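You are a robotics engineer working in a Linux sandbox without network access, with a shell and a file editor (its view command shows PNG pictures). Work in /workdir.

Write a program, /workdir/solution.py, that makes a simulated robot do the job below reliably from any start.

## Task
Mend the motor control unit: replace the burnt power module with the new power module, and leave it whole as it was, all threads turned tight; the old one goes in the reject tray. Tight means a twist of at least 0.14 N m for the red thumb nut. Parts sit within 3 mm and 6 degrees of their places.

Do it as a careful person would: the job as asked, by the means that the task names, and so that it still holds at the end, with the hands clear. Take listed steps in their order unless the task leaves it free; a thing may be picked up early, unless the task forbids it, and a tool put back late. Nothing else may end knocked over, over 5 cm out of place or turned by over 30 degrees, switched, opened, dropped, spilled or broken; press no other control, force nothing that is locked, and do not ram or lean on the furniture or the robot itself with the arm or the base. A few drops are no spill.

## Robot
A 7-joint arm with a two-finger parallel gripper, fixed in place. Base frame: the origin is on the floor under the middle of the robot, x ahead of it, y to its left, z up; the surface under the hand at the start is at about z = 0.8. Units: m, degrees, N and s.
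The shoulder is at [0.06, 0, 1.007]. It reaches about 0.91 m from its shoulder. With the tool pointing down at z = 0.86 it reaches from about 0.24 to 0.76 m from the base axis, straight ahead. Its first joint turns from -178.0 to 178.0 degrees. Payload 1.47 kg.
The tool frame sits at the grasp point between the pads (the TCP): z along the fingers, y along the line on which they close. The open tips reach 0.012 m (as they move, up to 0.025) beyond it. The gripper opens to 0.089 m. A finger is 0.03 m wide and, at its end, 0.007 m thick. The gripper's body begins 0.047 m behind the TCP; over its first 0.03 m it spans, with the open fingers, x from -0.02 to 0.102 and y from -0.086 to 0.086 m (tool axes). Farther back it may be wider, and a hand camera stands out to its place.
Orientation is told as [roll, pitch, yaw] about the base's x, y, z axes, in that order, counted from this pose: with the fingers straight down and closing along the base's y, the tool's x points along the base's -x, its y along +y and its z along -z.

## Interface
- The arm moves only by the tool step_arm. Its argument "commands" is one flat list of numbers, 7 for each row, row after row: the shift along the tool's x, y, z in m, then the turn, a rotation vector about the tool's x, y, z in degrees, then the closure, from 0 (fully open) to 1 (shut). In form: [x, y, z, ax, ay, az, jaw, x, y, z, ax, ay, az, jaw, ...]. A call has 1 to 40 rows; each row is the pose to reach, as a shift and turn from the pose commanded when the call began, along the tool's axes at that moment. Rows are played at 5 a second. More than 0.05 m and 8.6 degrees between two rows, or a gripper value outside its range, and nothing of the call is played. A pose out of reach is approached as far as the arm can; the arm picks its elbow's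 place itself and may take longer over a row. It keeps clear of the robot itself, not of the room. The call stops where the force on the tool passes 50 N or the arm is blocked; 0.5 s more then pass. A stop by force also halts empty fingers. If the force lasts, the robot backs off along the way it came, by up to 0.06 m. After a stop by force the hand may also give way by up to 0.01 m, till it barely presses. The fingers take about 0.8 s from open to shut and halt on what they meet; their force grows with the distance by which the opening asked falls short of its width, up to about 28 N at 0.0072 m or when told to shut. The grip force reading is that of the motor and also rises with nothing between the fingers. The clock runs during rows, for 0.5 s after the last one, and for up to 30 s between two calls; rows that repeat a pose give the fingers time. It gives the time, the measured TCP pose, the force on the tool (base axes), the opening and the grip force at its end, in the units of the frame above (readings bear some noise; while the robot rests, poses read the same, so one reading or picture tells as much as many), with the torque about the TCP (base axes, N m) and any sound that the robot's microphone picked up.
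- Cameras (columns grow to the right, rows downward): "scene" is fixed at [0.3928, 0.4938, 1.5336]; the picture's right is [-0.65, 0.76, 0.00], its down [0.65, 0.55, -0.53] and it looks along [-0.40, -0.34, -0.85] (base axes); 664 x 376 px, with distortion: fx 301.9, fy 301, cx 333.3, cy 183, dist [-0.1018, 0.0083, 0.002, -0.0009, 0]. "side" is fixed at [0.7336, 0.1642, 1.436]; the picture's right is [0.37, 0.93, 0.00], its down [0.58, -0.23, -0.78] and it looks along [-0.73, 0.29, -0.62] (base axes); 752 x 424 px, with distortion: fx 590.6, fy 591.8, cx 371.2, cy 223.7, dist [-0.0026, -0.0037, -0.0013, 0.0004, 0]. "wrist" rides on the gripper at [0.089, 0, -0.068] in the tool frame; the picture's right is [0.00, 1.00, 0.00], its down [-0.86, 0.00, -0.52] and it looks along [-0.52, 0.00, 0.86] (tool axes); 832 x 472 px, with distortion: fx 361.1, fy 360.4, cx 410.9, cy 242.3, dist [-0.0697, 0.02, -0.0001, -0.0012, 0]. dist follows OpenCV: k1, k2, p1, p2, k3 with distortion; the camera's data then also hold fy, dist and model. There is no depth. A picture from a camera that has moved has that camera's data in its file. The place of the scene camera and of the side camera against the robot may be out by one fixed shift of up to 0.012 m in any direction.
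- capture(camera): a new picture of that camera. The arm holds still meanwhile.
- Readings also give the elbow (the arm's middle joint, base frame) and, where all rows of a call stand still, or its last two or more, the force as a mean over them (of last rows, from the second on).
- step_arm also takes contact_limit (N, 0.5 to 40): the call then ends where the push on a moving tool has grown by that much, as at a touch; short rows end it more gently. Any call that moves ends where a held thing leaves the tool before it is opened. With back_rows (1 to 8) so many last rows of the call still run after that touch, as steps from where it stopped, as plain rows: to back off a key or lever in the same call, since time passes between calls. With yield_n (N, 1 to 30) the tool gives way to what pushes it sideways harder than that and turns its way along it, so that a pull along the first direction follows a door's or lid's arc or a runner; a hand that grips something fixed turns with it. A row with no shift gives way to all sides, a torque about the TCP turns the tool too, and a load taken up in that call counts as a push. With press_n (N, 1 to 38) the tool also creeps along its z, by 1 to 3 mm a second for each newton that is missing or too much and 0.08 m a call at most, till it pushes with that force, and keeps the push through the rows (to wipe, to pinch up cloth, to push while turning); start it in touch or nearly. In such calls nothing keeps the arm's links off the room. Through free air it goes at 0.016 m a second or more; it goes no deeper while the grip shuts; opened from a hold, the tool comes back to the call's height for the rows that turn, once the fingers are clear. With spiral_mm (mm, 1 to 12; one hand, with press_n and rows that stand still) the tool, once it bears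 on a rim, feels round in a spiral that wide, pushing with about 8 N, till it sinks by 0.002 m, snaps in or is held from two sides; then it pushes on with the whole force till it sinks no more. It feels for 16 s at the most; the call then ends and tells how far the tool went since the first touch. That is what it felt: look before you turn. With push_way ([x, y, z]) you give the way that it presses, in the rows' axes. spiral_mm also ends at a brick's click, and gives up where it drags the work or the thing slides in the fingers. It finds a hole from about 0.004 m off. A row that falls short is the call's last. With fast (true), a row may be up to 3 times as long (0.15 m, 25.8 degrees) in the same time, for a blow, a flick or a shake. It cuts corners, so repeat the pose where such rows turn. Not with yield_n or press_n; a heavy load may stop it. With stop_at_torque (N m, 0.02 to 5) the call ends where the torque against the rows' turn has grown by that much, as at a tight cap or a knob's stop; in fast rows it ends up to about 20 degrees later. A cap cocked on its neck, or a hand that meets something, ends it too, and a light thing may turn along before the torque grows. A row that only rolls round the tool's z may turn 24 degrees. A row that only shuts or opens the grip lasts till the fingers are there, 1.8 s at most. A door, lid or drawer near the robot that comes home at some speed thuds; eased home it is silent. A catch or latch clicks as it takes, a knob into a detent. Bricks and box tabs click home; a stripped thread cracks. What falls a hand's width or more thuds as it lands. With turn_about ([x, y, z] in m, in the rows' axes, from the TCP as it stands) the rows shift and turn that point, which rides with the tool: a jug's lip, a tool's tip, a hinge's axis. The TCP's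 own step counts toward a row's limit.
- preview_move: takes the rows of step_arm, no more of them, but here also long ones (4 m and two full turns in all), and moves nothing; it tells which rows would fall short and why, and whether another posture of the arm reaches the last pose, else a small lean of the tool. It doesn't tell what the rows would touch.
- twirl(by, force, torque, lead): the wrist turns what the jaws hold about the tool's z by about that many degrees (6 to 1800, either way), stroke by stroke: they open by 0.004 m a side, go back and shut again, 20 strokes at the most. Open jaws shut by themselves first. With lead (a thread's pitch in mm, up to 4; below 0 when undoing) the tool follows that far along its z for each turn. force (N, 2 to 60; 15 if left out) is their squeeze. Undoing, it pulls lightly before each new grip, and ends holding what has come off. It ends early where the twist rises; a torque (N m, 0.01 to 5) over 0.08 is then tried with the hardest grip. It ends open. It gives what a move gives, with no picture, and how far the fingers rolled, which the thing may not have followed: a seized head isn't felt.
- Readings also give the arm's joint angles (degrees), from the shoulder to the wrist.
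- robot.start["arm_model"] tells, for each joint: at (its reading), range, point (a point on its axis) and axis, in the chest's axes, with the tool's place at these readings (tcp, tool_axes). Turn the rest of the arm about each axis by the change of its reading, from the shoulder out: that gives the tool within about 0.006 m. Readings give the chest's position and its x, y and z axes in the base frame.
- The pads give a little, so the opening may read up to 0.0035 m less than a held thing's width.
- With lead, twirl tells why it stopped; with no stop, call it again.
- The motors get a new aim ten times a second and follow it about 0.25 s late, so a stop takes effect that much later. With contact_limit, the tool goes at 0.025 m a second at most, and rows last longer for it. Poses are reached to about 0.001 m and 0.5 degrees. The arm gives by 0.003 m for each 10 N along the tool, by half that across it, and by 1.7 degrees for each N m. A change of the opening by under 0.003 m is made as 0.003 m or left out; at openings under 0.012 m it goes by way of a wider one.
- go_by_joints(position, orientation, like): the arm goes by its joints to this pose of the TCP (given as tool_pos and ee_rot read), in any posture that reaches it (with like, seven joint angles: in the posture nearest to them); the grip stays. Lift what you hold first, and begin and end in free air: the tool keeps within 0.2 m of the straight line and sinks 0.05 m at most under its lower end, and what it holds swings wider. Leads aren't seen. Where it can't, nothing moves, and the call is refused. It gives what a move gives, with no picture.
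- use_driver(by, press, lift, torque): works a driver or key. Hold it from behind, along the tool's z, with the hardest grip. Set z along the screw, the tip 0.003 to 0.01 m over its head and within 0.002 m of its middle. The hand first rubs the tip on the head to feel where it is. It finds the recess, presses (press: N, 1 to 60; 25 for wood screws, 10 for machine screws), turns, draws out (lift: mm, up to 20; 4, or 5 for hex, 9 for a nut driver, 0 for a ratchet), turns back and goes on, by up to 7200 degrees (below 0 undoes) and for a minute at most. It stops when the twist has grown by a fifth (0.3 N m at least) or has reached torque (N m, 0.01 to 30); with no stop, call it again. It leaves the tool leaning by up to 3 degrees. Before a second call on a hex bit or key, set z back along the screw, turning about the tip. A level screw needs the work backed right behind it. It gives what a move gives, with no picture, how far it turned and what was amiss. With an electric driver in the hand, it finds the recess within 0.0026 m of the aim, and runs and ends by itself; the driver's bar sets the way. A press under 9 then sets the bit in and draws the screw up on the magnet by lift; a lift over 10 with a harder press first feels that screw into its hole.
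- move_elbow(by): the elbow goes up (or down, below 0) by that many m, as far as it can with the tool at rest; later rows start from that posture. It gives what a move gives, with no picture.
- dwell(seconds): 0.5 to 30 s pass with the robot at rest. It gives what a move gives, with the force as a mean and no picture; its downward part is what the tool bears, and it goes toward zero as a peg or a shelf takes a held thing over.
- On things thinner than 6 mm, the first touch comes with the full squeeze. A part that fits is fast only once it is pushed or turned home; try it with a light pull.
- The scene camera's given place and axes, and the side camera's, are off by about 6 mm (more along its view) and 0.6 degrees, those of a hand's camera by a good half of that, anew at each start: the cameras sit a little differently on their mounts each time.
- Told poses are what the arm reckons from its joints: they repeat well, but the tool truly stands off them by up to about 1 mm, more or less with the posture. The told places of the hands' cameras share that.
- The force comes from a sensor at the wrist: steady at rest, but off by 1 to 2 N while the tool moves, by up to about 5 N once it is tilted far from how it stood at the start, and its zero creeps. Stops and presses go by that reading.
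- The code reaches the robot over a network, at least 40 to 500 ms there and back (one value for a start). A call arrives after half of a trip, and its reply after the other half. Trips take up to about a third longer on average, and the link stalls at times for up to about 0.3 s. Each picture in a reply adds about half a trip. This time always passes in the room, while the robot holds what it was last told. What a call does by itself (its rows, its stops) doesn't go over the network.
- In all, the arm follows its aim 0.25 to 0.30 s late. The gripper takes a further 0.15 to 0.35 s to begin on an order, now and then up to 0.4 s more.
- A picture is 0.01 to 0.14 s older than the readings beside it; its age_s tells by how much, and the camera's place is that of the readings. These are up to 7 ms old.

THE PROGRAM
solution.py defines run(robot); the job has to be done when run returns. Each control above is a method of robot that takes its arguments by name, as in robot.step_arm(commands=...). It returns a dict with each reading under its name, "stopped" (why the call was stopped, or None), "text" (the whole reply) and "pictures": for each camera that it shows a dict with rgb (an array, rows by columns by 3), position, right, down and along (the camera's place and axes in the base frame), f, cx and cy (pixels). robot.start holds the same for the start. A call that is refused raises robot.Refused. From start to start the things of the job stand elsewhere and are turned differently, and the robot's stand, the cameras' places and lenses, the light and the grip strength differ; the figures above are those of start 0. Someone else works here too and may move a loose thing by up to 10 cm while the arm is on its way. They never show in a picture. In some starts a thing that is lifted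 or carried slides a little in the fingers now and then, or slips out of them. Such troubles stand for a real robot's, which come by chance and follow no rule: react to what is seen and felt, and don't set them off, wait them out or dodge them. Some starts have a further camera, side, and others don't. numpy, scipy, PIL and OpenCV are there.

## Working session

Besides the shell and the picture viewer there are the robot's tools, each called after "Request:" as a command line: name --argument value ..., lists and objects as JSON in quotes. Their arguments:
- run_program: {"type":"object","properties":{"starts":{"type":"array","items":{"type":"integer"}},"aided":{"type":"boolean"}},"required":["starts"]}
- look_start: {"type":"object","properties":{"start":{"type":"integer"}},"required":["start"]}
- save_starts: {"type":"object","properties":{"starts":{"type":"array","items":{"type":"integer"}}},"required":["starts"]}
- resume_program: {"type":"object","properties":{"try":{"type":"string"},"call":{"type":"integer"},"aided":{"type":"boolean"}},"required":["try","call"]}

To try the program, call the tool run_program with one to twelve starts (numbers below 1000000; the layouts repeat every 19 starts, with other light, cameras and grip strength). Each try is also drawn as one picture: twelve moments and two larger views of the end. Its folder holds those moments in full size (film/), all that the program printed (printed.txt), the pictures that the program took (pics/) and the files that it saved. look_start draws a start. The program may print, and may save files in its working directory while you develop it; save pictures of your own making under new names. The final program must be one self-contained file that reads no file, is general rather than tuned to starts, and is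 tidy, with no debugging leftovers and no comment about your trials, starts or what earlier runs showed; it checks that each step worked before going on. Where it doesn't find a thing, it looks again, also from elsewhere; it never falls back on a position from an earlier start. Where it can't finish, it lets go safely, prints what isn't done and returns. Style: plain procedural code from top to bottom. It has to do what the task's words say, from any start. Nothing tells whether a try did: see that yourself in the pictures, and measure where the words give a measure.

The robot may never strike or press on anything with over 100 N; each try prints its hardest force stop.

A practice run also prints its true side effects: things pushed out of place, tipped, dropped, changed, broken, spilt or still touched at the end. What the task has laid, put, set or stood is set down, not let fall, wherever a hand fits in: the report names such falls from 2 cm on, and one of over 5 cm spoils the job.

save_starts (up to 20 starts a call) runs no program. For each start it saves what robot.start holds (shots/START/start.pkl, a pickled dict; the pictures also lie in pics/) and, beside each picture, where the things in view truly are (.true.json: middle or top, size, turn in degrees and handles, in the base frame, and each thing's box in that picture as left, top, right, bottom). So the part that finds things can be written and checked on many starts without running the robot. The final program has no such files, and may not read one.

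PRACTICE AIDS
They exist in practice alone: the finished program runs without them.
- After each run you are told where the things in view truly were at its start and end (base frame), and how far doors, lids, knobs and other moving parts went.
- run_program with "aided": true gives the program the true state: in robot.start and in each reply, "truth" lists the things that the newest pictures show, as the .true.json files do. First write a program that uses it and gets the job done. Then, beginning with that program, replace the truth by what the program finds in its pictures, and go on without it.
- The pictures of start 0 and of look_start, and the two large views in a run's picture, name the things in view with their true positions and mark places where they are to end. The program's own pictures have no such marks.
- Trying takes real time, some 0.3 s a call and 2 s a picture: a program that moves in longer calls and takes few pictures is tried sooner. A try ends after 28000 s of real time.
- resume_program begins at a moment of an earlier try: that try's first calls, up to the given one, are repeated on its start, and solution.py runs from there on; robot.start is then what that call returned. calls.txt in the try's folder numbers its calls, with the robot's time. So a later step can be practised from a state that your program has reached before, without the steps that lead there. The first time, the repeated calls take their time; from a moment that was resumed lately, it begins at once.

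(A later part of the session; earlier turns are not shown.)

```bash
cd /workdir && cat mk.sh && wc -l src/*.py && cat src/1_head.py src/2_shapes.py src/4_arm.py
```

```text
cd /workdir; cat src/[1-8]_*.py > solution.py; [ "$1" = final ] || cat src/9_dev.py >> solution.py; python3 -c "import ast;ast.parse(open('solution.py').read())"; python3 -m pyflakes solution.py 2>/dev/null; wc -l solution.py
   75 src/1_head.py
  100 src/2_shapes.py
  220 src/3_vision.py
  185 src/4_arm.py
  181 src/5_find.py
  141 src/6_hand.py
  354 src/7_job.py
   75 src/9_dev.py
 1331 total
"""Swap the burnt power module of the motor control unit for the new one and close the unit again."""
import cv2
import numpy as np
from scipy.optimize import least_squares
from scipy.spatial.transform import Rotation

MM = 0.001
BENCH = 0.8                      # height of the work surface
CLEAR = BENCH + 0.079            # what is carried at this height passes over the closed unit
WIDE = 0.089                     # the jaws' full opening
STROKE = 120                     # how far the last joint turns to either side
TIGHT = 0.14                     # N m
SHOULDER = np.array([0.06, 0.0, 1.007])
TOOL_DOWN = np.diag([-1.0, 1.0, -1.0])
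UP = np.array([0.0, 0.0, 1.0])

state = {}                       # the robot, its last reply, what it was last told, what it holds
things = {}                      # by name: each thing's part, its pose and, while it is held, its pose in the hand


class Unfinished(Exception):
    """The job cannot go on."""


class Slipped(Exception):
    """The held thing has left the fingers."""


# ---------------------------------------------------------------- geometry
# A pose is a 4 x 4 matrix. Angles are in degrees.

def wrap(angle, period=360):
    return (angle + period / 2) % period - period / 2


def heading(yaw):
    return np.array([np.cos(np.radians(yaw)), np.sin(np.radians(yaw)), 0.0])


def turn(vector):
    return Rotation.from_rotvec(vector, degrees=True).as_matrix()


def make_pose(position, axes=np.eye(3)):
    pose = np.eye(4)
    pose[:3, :3], pose[:3, 3] = axes, position
    return pose


def upright(place, z, yaw):
    return make_pose([place[0], place[1], z], turn(yaw * UP))


def nudged(pose, change):
    """The pose shifted along and turned about its own axes."""
    return pose @ make_pose(change[:3], turn(change[3:6]))


def apply(pose, points):
    return np.asarray(points) @ pose[:3, :3].T + pose[:3, 3]


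def yaw_of(pose):
    return np.degrees(np.arctan2(pose[1, 0], pose[0, 0]))


def tilt_of(pose):
    return np.degrees(np.arccos(np.clip(pose[2, 2], -1, 1)))


def gap(a, b):
    """Level distance between two points."""
    return np.hypot(a[0] - b[0], a[1] - b[1])


# ---------------------------------------------------------------- the parts
# Colours are (log red/green, log green/blue, log brightness), which hardly change with the light.
# A shape is a stack of coloured prisms, to find a part, and a set of edges, to measure it.
# Sizes are given in mm, from the middle of the part's underside.

WEIGHTS = np.float32([1.0, 0.7, 0.25])
RED, TEAL, DARK_TEAL = (1.1, 0.08, 4.5), (-0.5, -0.07, 4.8), (-0.5, 0.0, 4.0)
GREEN, BLUE, BROWN = (-0.6, 0.3, 4.4), (-0.4, -0.7, 4.4), (0.15, 0.2, 4.3)
GREY, DARK_GREY, BLACK = (0.0, 0.0, 5.1), (0.05, 0.05, 4.5), (0.0, 0.0, 3.5)
REDDER, GREENER, DARKER, AS_SEEN = (1.0, 0, 0), (-1.0, 0, 0), (0, 0, -0.7), (0, 0, 0)
REDDISH, TEALISH = ((0.6, -0.4, 0), (3, 0.45, 9)), ((-2, -0.3, 0), (-0.12, 0.15, 9))
GREENISH, DARKISH = ((-2, 0.08, 0), (-0.12, 1.5, 9)), ((-0.3, -0.3, 0), (0.55, 0.6, 4.3))
WOODEN = ((0.08, 0.14, 3.5), (0.55, 0.7, 9))


def box(x0, x1, y0, y1):
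    return np.array([[x0, y0], [x1, y0], [x1, y1], [x0, y1]], float)


def disc(x, y, radius, corners=32):
    angles = np.arange(corners) * 2 * np.pi / corners
    return np.c_[x + radius * np.cos(angles), y + radius * np.sin(angles)]


def edges(outline, z, contrast, facing=0, margin=0.0, spacing=2.0):
    """Rows of point, direction, facing and the colour contrast of inside over outside.

    With facing 1 a point counts only where the wall on it faces the camera, with -1 only where it doesn't.
    """
    rows = []
    for a, b in zip(outline, np.roll(outline, -1, axis=0)):
        length = np.linalg.norm(b - a)
        way = (b - a) / length
        count = max(1, round((length - 2 * margin) / spacing))
        for k in range(count):
            point = a + way * (length / 2 + (k - (count - 1) / 2) * spacing)
            rows.append([*point * MM, z * MM, *way, 0, facing * way[1], -facing * way[0], 0, *contrast])
    return np.array(rows)


def shape(name, prisms, rims, plane, period, tint=None, blockers=(), **more):
    """plane is the height of the face that shows most, period the turn after which the part looks the same."""
    outline = prisms[0][0] * MM
    return dict(name=name, prisms=prisms, edges=np.vstack(rims), plane=plane * MM, period=period, tint=tint,
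                outline=outline, radius=np.linalg.norm(outline, axis=1).max(), top=max(p[2] for p in prisms) * MM,
                blockers=[np.array(b).reshape(3, 2) * MM for b in blockers], **more)


def grasp(point, turns, width, opening, play):
    """Where the TCP goes, the turns of the hand that suit, the jaws' widths, and how the part can slide in them."""
    return dict(point=np.array(point) * MM, turns=turns, width=width * MM, opening=opening * MM,
                play=np.array(play) * [MM, MM, MM, 1, 1, 1])


def module_shape(name, board, sink, cap_side, cap_top, contrast, tint):
    plate = box(-19, 19, -21, 21)
    prisms = [(plate, 7.4, 9, board, board)]
    prisms += [(disc(x, -15.5, 3.15), 9, 17.5, cap_top, cap_side) for x in (-11, 0, 11)]
    prisms += [(box(-11.25, 11.25, -9, 15), 9, 24.5, sink, sink)]
    return shape(name, prisms, [edges(plate, 9, contrast, margin=2, spacing=1.5)], 9, 360, tint,
                 [(-12.5, 12.5, -10, 16, 9.5, 25), (-15, 15, -19.5, -11.5, 9.5, 18.5)],
                 **grasp((0, 5.5, 36.5), (90, -90), 22, 36, (0.3, 0, 3, 0, 0, 0.3)))


CASE = box(-70, 70, -48, 48)
SLOTS = [box(x - 1.2, x + 1.2, y - 8.75, y + 8.75) for x in range(-35, 36, 7) for y in (-30, 30)]
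COVER = shape('cover',
              [(CASE, 0, 26, TEAL, DARK_TEAL)] + [(slot, 26, 26, BLACK, BLACK) for slot in SLOTS]
              + [(box(-24, 24, -6, 6), 26, 42, BLACK, BLACK)],
              [edges(slot, 26, DARKER, margin=1, spacing=5) for slot in SLOTS]
              + [edges(CASE, 26, GREENER, -1, margin=8, spacing=4)], 26, 180, TEALISH,
              [(-25, 25, -7, 7, 27, 43)], **grasp((0, 0, 51.5), (0, 180), 12.8, 30, (2, 1, 3, 1.5, 1.5, 1.5)))
UNIT = shape('unit',
             [(CASE, 0, 26, GREY, DARK_GREY), (box(-66, 66, -44, 44), 26, 26, GREEN, GREEN),
              (box(-56, -36, 23, 38), 26, 26, BLUE, BLUE)]
             + [(disc(36, y, 6), 26, 32, GREY, BLACK) for y in (-30, 30)]
             + [(disc(x, 0, 3), 26, 59, GREY, GREY) for x in (-55, 55)],
             [edges(CASE, 26, (0, -1.2, 0.4), margin=6, spacing=3),
              edges(box(-65.8, 65.8, -43.8, 43.8), 26, DARKER, margin=3, spacing=3)], 26, 360, GREENISH)
MODULE = module_shape('new module', GREEN, GREY, BLUE, GREY, GREENER, GREENISH)
BURNT = module_shape('burnt module', BROWN, BLACK, BLACK, BROWN, AS_SEEN, DARKISH)
NUT = shape('nut',
            [(disc(0, 0, 11), 3, 12, RED, RED), (disc(0, 0, 3), 12, 12, BROWN, BROWN)],
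            [edges(disc(0, 0, 10.8, 48), 3, REDDER, 1), edges(disc(0, 0, 10.8, 48), 12, REDDER, -1),
             edges(disc(0, 0, 3.1, 24), 12, (-0.6, 0, -0.4))], 12, 0, REDDISH,
            **grasp((0, 0, 26.5), range(0, 360, 15), 21.7, 33, (0, 0, 3, 0, 0, 0)))
STUD = shape('stud', [(disc(0, 0, 3), 0, 7, GREY, GREY)],
             [edges(disc(0, 0, 2.9, 24), 6.3, (1.0, 0, 0.2), -1)], 7, 0)
TRAY = shape('reject tray', [(box(-55, 55, -38, 38), 0, 16, RED, RED)],
             [edges(box(-55, 55, -38, 38), z, REDDER, side, margin=5, spacing=4) for z, side in ((0, 1), (16, -1))],
             8, 180, REDDISH)

STUD_X, STUD_TOP = 0.055, 0.059  # on the unit
SOCKET = np.array([-0.008, 0, 0.0155])
PITCH = 0.001
RESTS = {('cover', 'unit'): 0.026, ('nut', 'cover'): 0.026, ('nut', 'reject tray'): 0.002}
for kind in ('new module', 'burnt module'):
    RESTS.update({(kind, 'unit'): SOCKET[2], (kind, 'cover'): 0.026, (kind, 'reject tray'): 0.002})




# ---------------------------------------------------------------- the arm
# An aim is the tool's x, y, z and yaw, and its lean about the base's x and y.

def azimuth(place):
    return np.degrees(np.arctan2(place[1] - SHOULDER[1], place[0] - SHOULDER[0]))


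def wrist_at(place, yaw):
    """The angle of the last joint with the tool at that place and yaw."""
    return wrap(azimuth(place) - 180 - yaw)


def yaw_at(place, wrist):
    return azimuth(place) - 180 - wrist


def lean_at(place, z):
    """The least outward lean of the fingers with which the arm reaches the place."""
    for angle in range(45):
        cos, sin = heading(angle)[:2]
        out, up = gap(place, SHOULDER) - 0.076 * cos - 0.247 * sin, z + 0.247 * cos - 0.076 * sin - SHOULDER[2]
        if np.hypot(out, up) < 0.635:
            break
    return angle * heading(azimuth(place) - 90)[:2]


def tool_at(aim):
    return make_pose(aim[:3], turn([aim[4], aim[5], 0]) @ turn(aim[3] * UP) @ TOOL_DOWN)


def aim_of(tool, wrist=0.0):
    """The aim for a tool pose, with the last joint within half a turn of the given angle."""
    place, axis = tool[:3, 3], np.cross(tool[:3, 2], UP)
    lean = np.degrees(axis / np.sinc(np.arcsin(min(np.linalg.norm(axis), 1)) / np.pi))
    yaw = yaw_of(turn(-lean) @ tool[:3, :3] @ TOOL_DOWN)
    return np.array([*place, yaw_at(place, wrist + wrap(wrist_at(place, yaw) - wrist)), *lean[:2]])


def tool_now():
    reply = state['reply']
    return make_pose(reply['tool_pos'], Rotation.from_euler('xyz', reply['ee_rot'], degrees=True).as_matrix() @ TOOL_DOWN)


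def height():
    return state['reply']['tool_pos'][2]


def push():
    """How hard the tool is pushed upward; below 0 it is pulled down."""
    return state['reply']['contact_force'][2]


def reading():
    return aim_of(tool_now(), state['reply']['joint angles'][6])


def carry_height():
    return CLEAR + (state['held']['hold'][2, 3] if state['held'] else 0.026)


def play(way, **options):
    """Run rows of (aim, opening of the jaws). Tells whether the tool got to the last of them."""
    start, rows = state['aim'], []
    for aim, opening in way:
        step = np.linalg.inv(tool_at(start)) @ tool_at(aim)
        rows += [*step[:3, 3], *Rotation.from_matrix(step[:3, :3]).as_rotvec(degrees=True), max(1 - opening / WIDE, 0)]
    reply = state['reply'] = state['robot'].step_arm(commands=[float(value) for value in rows], **options)
    state['aim'], state['opening'] = way[-1]
    arrived = not reply['stopped'] and 'out of reach' not in reply['text']
    if "on the row's line" in reply['text'] and 'press_n' not in options:
        line, done = [(aim - start) / [MM, MM, MM, 1, 1, 1] for aim in (state['aim'], reading())]
        state['aim'] = start + (state['aim'] - start) * np.clip(done @ line / (line @ line + 1e-9), -0.2, 1)
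    elif not arrived or 'press_n' in options:
        state['aim'] = reading()
    if state['held'] and reply['gripper_width'] < 0.4 * state['held']['part']['width']:
        raise Slipped
    return arrived


def move(aim, opening=None, step=0.04, rest=0, **options):
    """Go straight to the aim in rows of the given length, and stay there for some more rows."""
    start, change = state['aim'], np.array(aim, float) - state['aim']
    opening = state['opening'] if opening is None else opening
    only_rolls = np.allclose([*change[[0, 1, 2, 4, 5]], *start[4:]], 0)
    count = max(1, np.ceil(np.linalg.norm(change[:3]) / step),
                np.ceil(np.linalg.norm(change[3:]) / (23.5 if only_rolls else 7.6)))
    way = [(start + change * min(k / count, 1), opening) for k in range(1, int(count) + 1 + rest)]
    return all(play(way[k:k + 40], **options) for k in range(0, len(way), 40))


def at_height(aim, z):
    return np.r_[aim[:2], z, aim[3:]]


def move_z(z, **options):
    return move(at_height(state['aim'], z), **options)


def rise(z, **options):
    """Go up into free air, where the reading tells again what the arm was last told."""
    if z > state['aim'][2] + 0.001:
        move_z(z, **options)
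    error = np.linalg.inv(tool_at(state['aim'])) @ tool_now()
    if np.linalg.norm(error[:3, 3]) > 0.002 or Rotation.from_matrix(error[:3, :3]).magnitude() > 0.02:
        state['aim'] = reading()


def travel(aim, opening=None):
    """Go up, across and down to an aim in free air."""
    level = max(aim[2], carry_height())
    for _ in range(3):
        rise(carry_height())
        if (level == aim[2] or move(at_height(aim, level), opening)) and move(aim, opening, rest=1):
            return
    raise Unfinished('the arm cannot get to %s' % np.round(aim[:3], 2))


def over(place, z, wrist=None):
    """The aim above a place, by default with the last joint as it is."""
    if wrist is None:
        wrist = np.clip(yaw_at(state['aim'], 0) - state['aim'][3], -STROKE, STROKE)
    return np.array([place[0], place[1], z, yaw_at(place, wrist), *lean_at(place, z)])


def settle(aim):
    """Go to a nearby aim and trim away what the arm falls short of it."""
    move(aim, step=0.02, rest=1)
    for _ in range(3):
        error = aim[:2] - tool_now()[:2, 3]
        if np.hypot(*error) < 0.0007:
            break
        move(state['aim'] + [*0.8 * error, 0, 0, 0, 0], rest=1)


def set_jaws(opening):
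    play([(state['aim'], opening)])


def roll_rows(wrist, opening, lead=0.0):
    """Rows that turn the last joint to an angle, following a thread of the given pitch."""
    start = state['aim']
    by = yaw_at(start, wrist) - start[3]
    count = max(1, int(np.ceil(abs(by) / 23.5)))
    return [(start + np.array([0, 0, lead * by / 360, by, 0, 0]) * k / count, opening) for k in range(1, count + 1)]


def touch_down(expected, force=2.5, below=0.008, step=0.002):
    """Lower the tool until it bears on something. Gives the height there, or None if it meets nothing."""
    if state['aim'][2] > expected + 0.016:
        move_z(expected + 0.012, step=0.01, contact_limit=force + 2)
    last = np.inf
    for _ in range(6):
        if move_z(expected - below, step=step, contact_limit=force):
            return None
        if abs(height() - expected) < 0.002 or last - height() < 0.0007:
            break
        last = height()
    return height()


def press(force, rows=12, **options):
    """Push down where the tool stands. Tells whether something snapped home."""
    play([(state['aim'], state['opening'])] * rows, press_n=force, **options)
    return 'snap' in state['reply']['text'].partition('heard')[2]


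def ease_off():
    """Take back what is left of a push."""
    for _ in range(4):
        if push() < 2.5:
            break
        move_z(state['aim'][2] + 0.0003 * push(), step=0.003, rest=1)
    state['aim'] = reading()


def comes_free():
    """Try the held thing with a light pull; if it holds fast, go back."""
    aim, z, before = state['aim'], height(), push()
    if move_z(aim[2] + 0.004, step=0.001, rest=2, contact_limit=3 + max(before, 0)):
        if height() > z + 0.002 and push() > min(before, 0) - 2.5:
            return True
    move(aim)
    return False
```

```bash
cd /workdir && cat src/6_hand.py src/7_job.py
```

```text
# ---------------------------------------------------------------- taking and putting

def grip_pose(part, angle):
    """The tool in the part's frame, turned by the angle against it."""
    return make_pose(part['point'], turn(angle * UP) @ TOOL_DOWN)


def grasp_aim(thing, angle):
    aim = aim_of(thing['pose'] @ grip_pose(thing['part'], angle))
    lean = lean_at(aim, aim[2] + 0.04)
    if lean.any():
        aim[4:] = lean
        aim[2] += 0.02 * np.radians(np.linalg.norm(lean))
    return aim


def best_turns(thing, goal, wrist):
    """The turns of the hand, first those that keep the fingers clear and suit the last joint here and at the goal."""
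    half = thing['part']['opening'] / 2
    fingers = [[x, side * (half + out), z] for x in (-0.015, 0, 0.015) for side in (-1, 1)
               for out, z in ((0.009, 0.025), (0.016, 0.008), (0.03, -0.017), (0.05, -0.017))]

    def cost(angle):
        aim = grasp_aim(thing, angle)
        points = apply(tool_at(aim), fingers)
        room = min([np.maximum(distance_to(other, points), points[:, 2] - other['pose'][2, 3] - other['part']['top']).min()
                    for other in others(thing) if distance_to(other, aim[:3]) > 0] + [0.01])
        here = wrist_at(aim, aim[3])
        there = 0 if goal is None else wrist_at(goal[:3, 3], yaw_of(goal) + angle)
        return max(abs(here - wrist), abs(there)) + 1000 * (abs(here) > 145) - 15000 * room

    return sorted(thing['part']['turns'], key=cost)


def take_hold(thing, goal=None, wrist=0):
    """Close the fingers on a thing, wherever it now stands, and note how it sits in them."""
    part, hindered = thing['part'], 0
    for _ in range(8):
        locate(thing)
        turns = best_turns(thing, goal, wrist)
        angle = turns[3 * (hindered // 2) % len(turns)]
        before = grasp_aim(thing, angle)
        travel(at_height(before, before[2] + 0.035), part['opening'])
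        view = look()
        if not still_there(view, thing):
            continue
        if part is NUT and thing['on_unit']:
            pose = recognise(view, thing, thing['pose'])
            if pose is None:
                continue
            thing['pose'] = pose
        aim = grasp_aim(thing, angle)
        if gap(aim, before) > 0.006:
            continue
        settle(at_height(aim, aim[2] + 0.02))
        move_z(aim[2], step=0.005, contact_limit=4)
        if height() < aim[2] + 0.003 or move_z(aim[2], step=0.003, contact_limit=4):
            set_jaws(0)
            if abs(state['reply']['gripper_width'] - part['width']) < 0.003:
                return note_hold(thing, angle)
            set_jaws(max(part['opening'], state['reply']['gripper_width'] + 0.008))
        hindered += 1
    raise Unfinished('the %s cannot be gripped' % part['name'])


def note_hold(thing, angle):
    """The fingers centre and square the part; the rest comes from the picture, while its height is still known."""
    part, view = thing['part'], look()
    x, _, z = apply(np.linalg.inv(view['tool']) @ thing['pose'], part['point'])
    pose = view['tool'] @ make_pose([x, 0, z]) @ np.linalg.inv(grip_pose(part, angle))
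    fitted, share = fit([view], part, pose, [MM, MM, 0, 0, 0, 0.3 * bool(part['period'])], (5, 3, 2))
    thing['hold'] = thing['first_hold'] = np.linalg.inv(view['tool']) @ (fitted if share > 0.5 else pose)
    state['held'] = thing


def slide(view):
    """Measure the held thing anew. Gives how far it has slid in the fingers since it was gripped."""
    thing = state['held']
    start = view['tool'] @ thing['first_hold']
    pose, share = max((fit([dict(view, load=[])], thing['part'], nudged(start, [0, 0, -drop, 0, 0, 0]),
                           thing['part']['play'], (6, 3, 2)) for drop in (0, 0.003, 0.007)),
                      key=lambda result: result[1])
    if share < 0.45:
        return np.inf
    thing['hold'] = np.linalg.inv(view['tool']) @ pose
    return np.linalg.norm(pose[:3, 3] - start[:3, 3])


def lift():
    """Raise the held thing straight up, gently at first."""
    state['held']['on_unit'] = False
    move_z(state['aim'][2] + 0.012, step=0.003)
    aim = state['aim']
    lean = lean_at(aim, carry_height())
    move(np.r_[aim[:2], max(carry_height(), aim[2]), aim[3], lean if lean.any() else aim[4:]], step=0.012)


def aim_for(goal):
    """The aim that brings the held thing to a pose, as level as the arm's reach allows."""
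    thing = state['held']
    aim = aim_of(goal @ np.linalg.inv(thing['hold']))
    lean = lean_at(aim, carry_height())
    if lean.any():
        aim[4:] = lean
        aim[:3] += goal[:3, 3] - (tool_at(aim) @ thing['hold'])[:3, 3]
        aim[2] += 0.7 * thing['part']['radius'] * np.radians(np.linalg.norm(lean))
    return aim


def carry_over(place, yaw=None):
    """Carry the held thing over a place, by default without turning the last joint. Gives the aim for putting it there."""
    if yaw is None:
        yaw = yaw_of(tool_at(over(place, CLEAR)) @ state['held']['hold'])
    aim = aim_for(upright(place, place[2], yaw))
    travel(at_height(aim, carry_height()))
    return aim


def release(z):
    """Let go of the held thing, which stands at height z, and rise."""
    thing, state['held'] = state['held'], None
    pose = tool_now() @ thing['hold']
    thing['pose'] = upright(pose[:3, 3], z, yaw_of(pose))
    set_jaws(thing['part']['opening'])
    move_z(state['aim'][2] + 0.02, step=0.007)


def put_aside(yaw=None):
    """Set the held thing down on a bare place close by."""
    thing = state['held']
    for _ in range(4):
        spot = free_spot(thing, thing.get('spot', state['aim']))
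        aim = carry_over(spot, yaw)
        z = touch_down(aim[2])
        if z is not None and z < aim[2] + 0.011:
            return release(BENCH)
        grid, room = state['bench']
        room[np.linalg.norm(grid - spot, axis=2) < thing['part']['radius'] + 0.03] = 0
    raise Unfinished('the %s cannot be set down' % thing['part']['name'])


# ---------------------------------------------------------------- the steps of the job
# Each step tells whether it has worked. If not, it leaves the hand empty and is begun again.

def add_thing(name, part, pose, on_unit=False):
    things[name] = dict(part=part, pose=pose, on_unit=on_unit)
    return things[name]


def calibrate_on_cover(rough):
    """Measure the cover from four sides, and with it the hand camera's mount. Gives the cover's pose or None."""
    views, poses = [], []
    for z, wrist in ((0.18, 0), (0.1, 0), (0.1, -90), (0.1, 90)):
        travel(over(rough[:3, 3], BENCH + z, wrist), WIDE)
        views.append(look())
        score, rough = match(views[-1], COVER, rough[:3, 3], rough[2, 3], 0.025, [yaw_of(rough)] if poses else None)
        pose, share = refine(views[-1:], COVER, rough, [0.004, 0.004, 0.006, 0.5, 0.5, 2])
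        if share < 0.7:
            return None
        poses.append(pose)
    correction, pose, miss = calibrate(views, poses)
    if miss > 1:
        return None
    state['correction'] = correction
    return pose


def find_everything(_):
    things.clear()
    cover = add_thing('cover', COVER, None)
    views = [make_view(picture) for picture in state['robot'].start['pictures'].values()]
    seen = [match(view, COVER, place, BENCH + 0.026, 0.03) for view in views for place in patches(view, COVER, BENCH + 0.026)
            if 0.2 < gap(place, SHOULDER) < 0.8]
    middle = azimuth(max(seen, key=lambda guess: guess[0])[1][:3, 3] if seen else state['aim'])
    unit = add_thing('unit', UNIT, None)
    views, found = [], {}
    for spread in ([28, 0, -28], [-56, 56], [84, -84], [14, -14]):
        views += survey(np.clip(middle + np.array(spread), -150, 150))
        for name, part, z in (('cover', COVER, BENCH + 0.026), ('module', MODULE, BENCH), ('tray', TRAY, BENCH)):
            found[name] = guesses(views, dict(part=part), [z])
        if all(found.values()):
            break
    else:
        raise Unfinished('not to be seen: ' + ', '.join(name for name in found if not found[name]))
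    cover['pose'] = calibrate_on_cover(found['cover'][0])
    if cover['pose'] is None:
        return False
    unit['pose'] = nudged(cover['pose'], [0, 0, -0.026, 0, 0, 0])
    cover['on_unit'] = unit['on_unit'] = True
    for name, side in (('first nut', -1), ('second nut', 1)):
        add_thing(name, NUT, upright(hole(side), BENCH + 0.052, 0), True)['side'] = side
    add_thing('new module', MODULE, found['module'][0])
    add_thing('tray', TRAY, found['tray'][0])
    map_bench(views, unit['pose'][:3, 3])
    cover['spot'] = free_spot(cover, unit['pose'][:3, 3])
    return True


def hole(side):
    """Where a stud comes through the cover."""
    return apply(things['cover']['pose'], [side * STUD_X, 0, 0.026])


def stroke(wrist, **options):
    """Grip the nut afresh, as far back as the last joint goes, and turn it on to the given angle."""
    play([(state['aim'], NUT['opening'])] + roll_rows(-wrist, NUT['opening']))
    return play([(state['aim'], 0)] + roll_rows(wrist, 0, PITCH), **options)


def take_off_nut(nut):
    take_hold(nut, wrist=STROKE if nut['on_unit'] else 0)
    if nut['on_unit']:
        play(roll_rows(-STROKE, 0, PITCH))
        for count in range(20):
            stroke(-STROKE)
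            if count > 4 and comes_free():
                break
        else:
            raise Unfinished('a thumb nut does not come off')
        nut['hold'] = make_pose([0, 0, NUT['point'][2]], TOOL_DOWN)
    lift()
    put_aside()
    return True


def take_off_cover(cover):
    first = cover['on_unit']
    take_hold(cover)
    if first and not comes_free():
        raise Unfinished('the cover does not lift')
    lift()
    put_aside()
    return True


def find_socket(unit):
    """With the cover off it shows which way round the unit stands."""
    view = view_from_above(UNIT, unit['pose'])
    yaw = yaw_of(unit['pose'])
    _, rough = match(view, UNIT, unit['pose'][:3, 3], BENCH, 0.01, [yaw, yaw + 180])
    pose, share = refine([view], UNIT, rough)
    if share < 0.7:
        locate(unit)
        return False
    unit['pose'], unit['cover_turn'] = pose, 180 * round(wrap(yaw_of(pose) - yaw) / 180)
    add_thing('burnt module', BURNT, socket(), True)
    return True


def socket():
    return things['unit']['pose'] @ make_pose(SOCKET)


def unplug():
    """Pull in small steps until the held module has left its socket."""
    start, before = height(), push()
    for _ in range(20):
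        move_z(state['aim'][2] + 0.0015, rest=1)
        if height() > start + 0.006 and push() > before - 2:
            return
        if height() > start + 0.012:
            break
    move_z(start, step=0.002)
    raise Unfinished('the burnt module does not come out')


def reject_burnt_module(burnt):
    tray = things['tray']
    locate(tray)
    take_hold(burnt)
    if burnt['on_unit']:
        unplug()
    lift()
    floor = apply(tray['pose'], [0, 0, 0.002])
    aim = carry_over(floor)
    if not still_there(look(), tray):
        put_aside()
        return False
    z = touch_down(aim[2])
    if z is None or z > aim[2] + 0.011:
        put_aside()
        return False
    release(floor[2])
    locate(burnt)
    return bool((np.abs(apply(np.linalg.inv(tray['pose']), burnt['pose'][:3, 3])[:2]) < [0.035, 0.02]).all())


def plug_in_new_module(module):
    unit = things['unit']
    locate(unit)
    take_hold(module, socket())
    leaned = np.linalg.norm(state['aim'][4:]) > 1.5
    lift()
    aim = aim_for(socket())
    if leaned or abs(wrist_at(aim, aim[3])) > 145:
        put_aside(yaw_of(socket()))
        return False
    travel(at_height(aim, carry_height()))
    view = look()
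    if slide(view) > 0.002 or not still_there(view, unit):
        put_aside(yaw_of(socket()))
        return False
    aim = aim_for(socket())
    settle(at_height(aim, aim[2] + 0.013))
    z = touch_down(aim[2] + 0.002, force=2)
    snapped = False
    if z is not None and z < aim[2] + 0.01:
        snapped = press(25) if z < aim[2] + 0.004 else press(25, 15, spiral_mm=4)
        if not snapped and height() < aim[2] + 0.004:
            snapped = press(36)
        ease_off()
    if z is None or height() > aim[2] + 0.003 or not snapped and comes_free():
        lift()
        put_aside(yaw_of(socket()))
        return False
    release(socket()[2, 3])
    module['on_unit'] = True
    return True


def cover_seat():
    unit = things['unit']
    return nudged(unit['pose'], [0, 0, 0.026, 0, 0, unit['cover_turn']])


def put_on_cover(cover):
    unit = things['unit']
    locate(unit)
    take_hold(cover, cover_seat())
    lift()
    aim = at_height(aim_for(cover_seat()), carry_height())
    sideways = heading(aim[3] + 90)
    travel(aim + [*0.14 * sideways * np.sign(sideways @ (state['aim'] - aim)[:3]), 0, 0, 0])
    if not still_there(look(), unit, 0.003):
        put_aside(yaw_of(cover_seat()))
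        return False
    travel(at_height(aim_for(cover_seat()), carry_height()))
    if slide(look()) > 0.008:
        put_aside(yaw_of(cover_seat()))
        return False
    aim = aim_for(cover_seat())
    settle(at_height(aim, aim[2] + 0.014))
    z = touch_down(aim[2], force=2)
    if z is not None and aim[2] + 0.003 < height():
        press(6, 10)
    if z is not None and aim[2] + 0.003 < height():
        press(9, 15, spiral_mm=4)
    ease_off()
    if z is None or abs(height() - aim[2]) > 0.003:
        lift()
        put_aside(yaw_of(cover_seat()))
        return False
    release(cover_seat()[2, 3])
    locate(cover)
    cover['on_unit'] = gap(cover['pose'][:3, 3], unit['pose'][:3, 3]) < 0.006 and cover['pose'][2, 3] > BENCH + 0.02
    return cover['on_unit']


def measure_stud(nut):
    """The foot of the nut's stud, seen from two sides. None if the unit has moved or the nut has slid."""
    views = []
    for wrist in (30, -STROKE):
        travel(over(hole(nut['side']), BENCH + 0.111, wrist))
        views.append(look())
        if not still_there(views[-1], things['cover']):
            return None
    if slide(views[-1]) > 0.002:
        return None
    stud = upright(hole(nut['side']), BENCH + 0.052, 0)
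    pose, share = fit(views, STUD, stud, standing(STUD, 0.0015), (4, 3, 2))
    return (pose if share > 0.6 and gap(pose[:3, 3], stud[:3, 3]) < 0.0025 else stud)[:3, 3]


def start_thread(nut, stud):
    """Set the nut on the stud's end and turn it about that, lightly pressed, until a pull shows that it has caught."""
    yaw = yaw_of(tool_at(over(stud, CLEAR, -STROKE)) @ nut['hold'])
    aim = aim_for(upright(stud, BENCH + STUD_TOP - 0.001, yaw))
    settle(at_height(aim, aim[2] + 0.006))
    z = touch_down(aim[2], below=0.004, step=0.001)
    if z is None or z > aim[2] + 0.004:
        return False
    start = state['aim']
    centre = apply(tool_at(start), nut['hold'][:3, 3])
    way = []
    for angle in np.linspace(0, -2 * STROKE, 33)[1:]:
        place = centre + turn(angle * UP) @ (start[:3] - centre) + UP * (PITCH * angle / 360 - 0.0007)
        way.append((np.r_[place, start[3] + angle, 0, 0], 0))
    return play(way, stop_at_torque=0.12) is not None and not comes_free()


def tighten():
    """Run the nut down to its seat, then turn on in small steps, feeling the twist. Gives the twist reached."""
    for _ in range(6):
        if not stroke(STROKE, stop_at_torque=0.2):
            break
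    for _ in range(5):
        play([(state['aim'], NUT['opening'])] + roll_rows(-60, NUT['opening']))
        state['reply'] = state['robot'].twirl(by=720, torque=0.2, lead=PITCH / MM)
        state['aim'] = reading()
        if state['reply']['stopped'] is None:
            continue
        play([(state['aim'], NUT['opening'])] + roll_rows(0, NUT['opening']))
        set_jaws(0)
        twists = []
        while len(twists) < 14 and (len(twists) < 5 or np.median(twists[-5:]) < 1.25 * TIGHT):
            move(state['aim'] - [0, 0, 0, 4, 0, 0], rest=1)
            twists.append(state['reply']['wrist_torque'][2])
        if sorted(twists)[-3] > 1.1 * TIGHT:
            return sorted(twists)[-3]
    return 0.0


def put_on_nut(nut):
    take_hold(nut)
    lift()
    stud = measure_stud(nut)
    if stud is None or not start_thread(nut, stud):
        put_aside()
        locate(things['cover'])
        return False
    set_jaws(NUT['opening'])
    move(np.r_[stud[:2], state['aim'][2] + 0.0007, state['aim'][3], 0, 0])
    twist = tighten()
    seated = height() < stud[2] + NUT['point'][2] + 0.003
    release(stud[2])
    nut['on_unit'] = True
    if twist < TIGHT or not seated:
        raise Unfinished('a thumb nut does not come tight')
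    print('Thumb nut tightened to %.2f N m.' % twist)
    return True


# ---------------------------------------------------------------- the job

STEPS = [('find the unit, the new module and the reject tray', find_everything, None),
         ('take off the first thumb nut', take_off_nut, 'first nut'),
         ('take off the second thumb nut', take_off_nut, 'second nut'),
         ('take off the cover', take_off_cover, 'cover'),
         ('find the socket', find_socket, 'unit'),
         ('put the burnt module in the reject tray', reject_burnt_module, 'burnt module'),
         ('plug in the new module', plug_in_new_module, 'new module'),
         ('put the cover back', put_on_cover, 'cover'),
         ('screw on the first thumb nut', put_on_nut, 'first nut'),
         ('screw on the second thumb nut', put_on_nut, 'second nut')]


def note_slip():
    """The thing has fallen somewhere under the hand."""
    thing, state['held'] = state['held'], None
    pose = tool_now() @ thing['hold']
    thing['on_unit'] = False
    thing['pose'] = upright(pose[:3, 3], floors(thing, pose[:3, 3])[-1], yaw_of(pose))
    rise(carry_height())


def work_at(step, thing):
    for _ in range(7):
        try:
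            if step(thing):
                return
        except Slipped:
            note_slip()
    raise Unfinished('it did not work in several tries')


def clear_hands():
    """Set down what is still held, unless it is fast, and take the hand away."""
    try:
        if state['held'] and not state['held']['on_unit']:
            put_aside()
    except Unfinished:
        touch_down(BENCH + state['held']['hold'][2, 3] + 0.07, below=0.075)
    except Slipped:
        pass
    state['held'] = None
    set_jaws(max(state['opening'], min(state['reply']['gripper_width'] + 0.014, WIDE)))
    rise(BENCH + 0.115, step=0.02)
    travel(over(state['aim'], BENCH + 0.22))


def run(robot):
    state.clear()
    state.update(robot=robot, reply=robot.start, held=None, opening=WIDE)
    state['aim'] = reading()
    for index, (_, step, name) in enumerate(STEPS):
        try:
            work_at(step, things.get(name))
        except (Unfinished, robot.Refused) as trouble:
            print('Stopped: %s. Not done: %s.' % (trouble, '; '.join(words for words, _, _ in STEPS[index:])))
            break
    else:
        print('The unit is mended and closed.')
    clear_hands()
```

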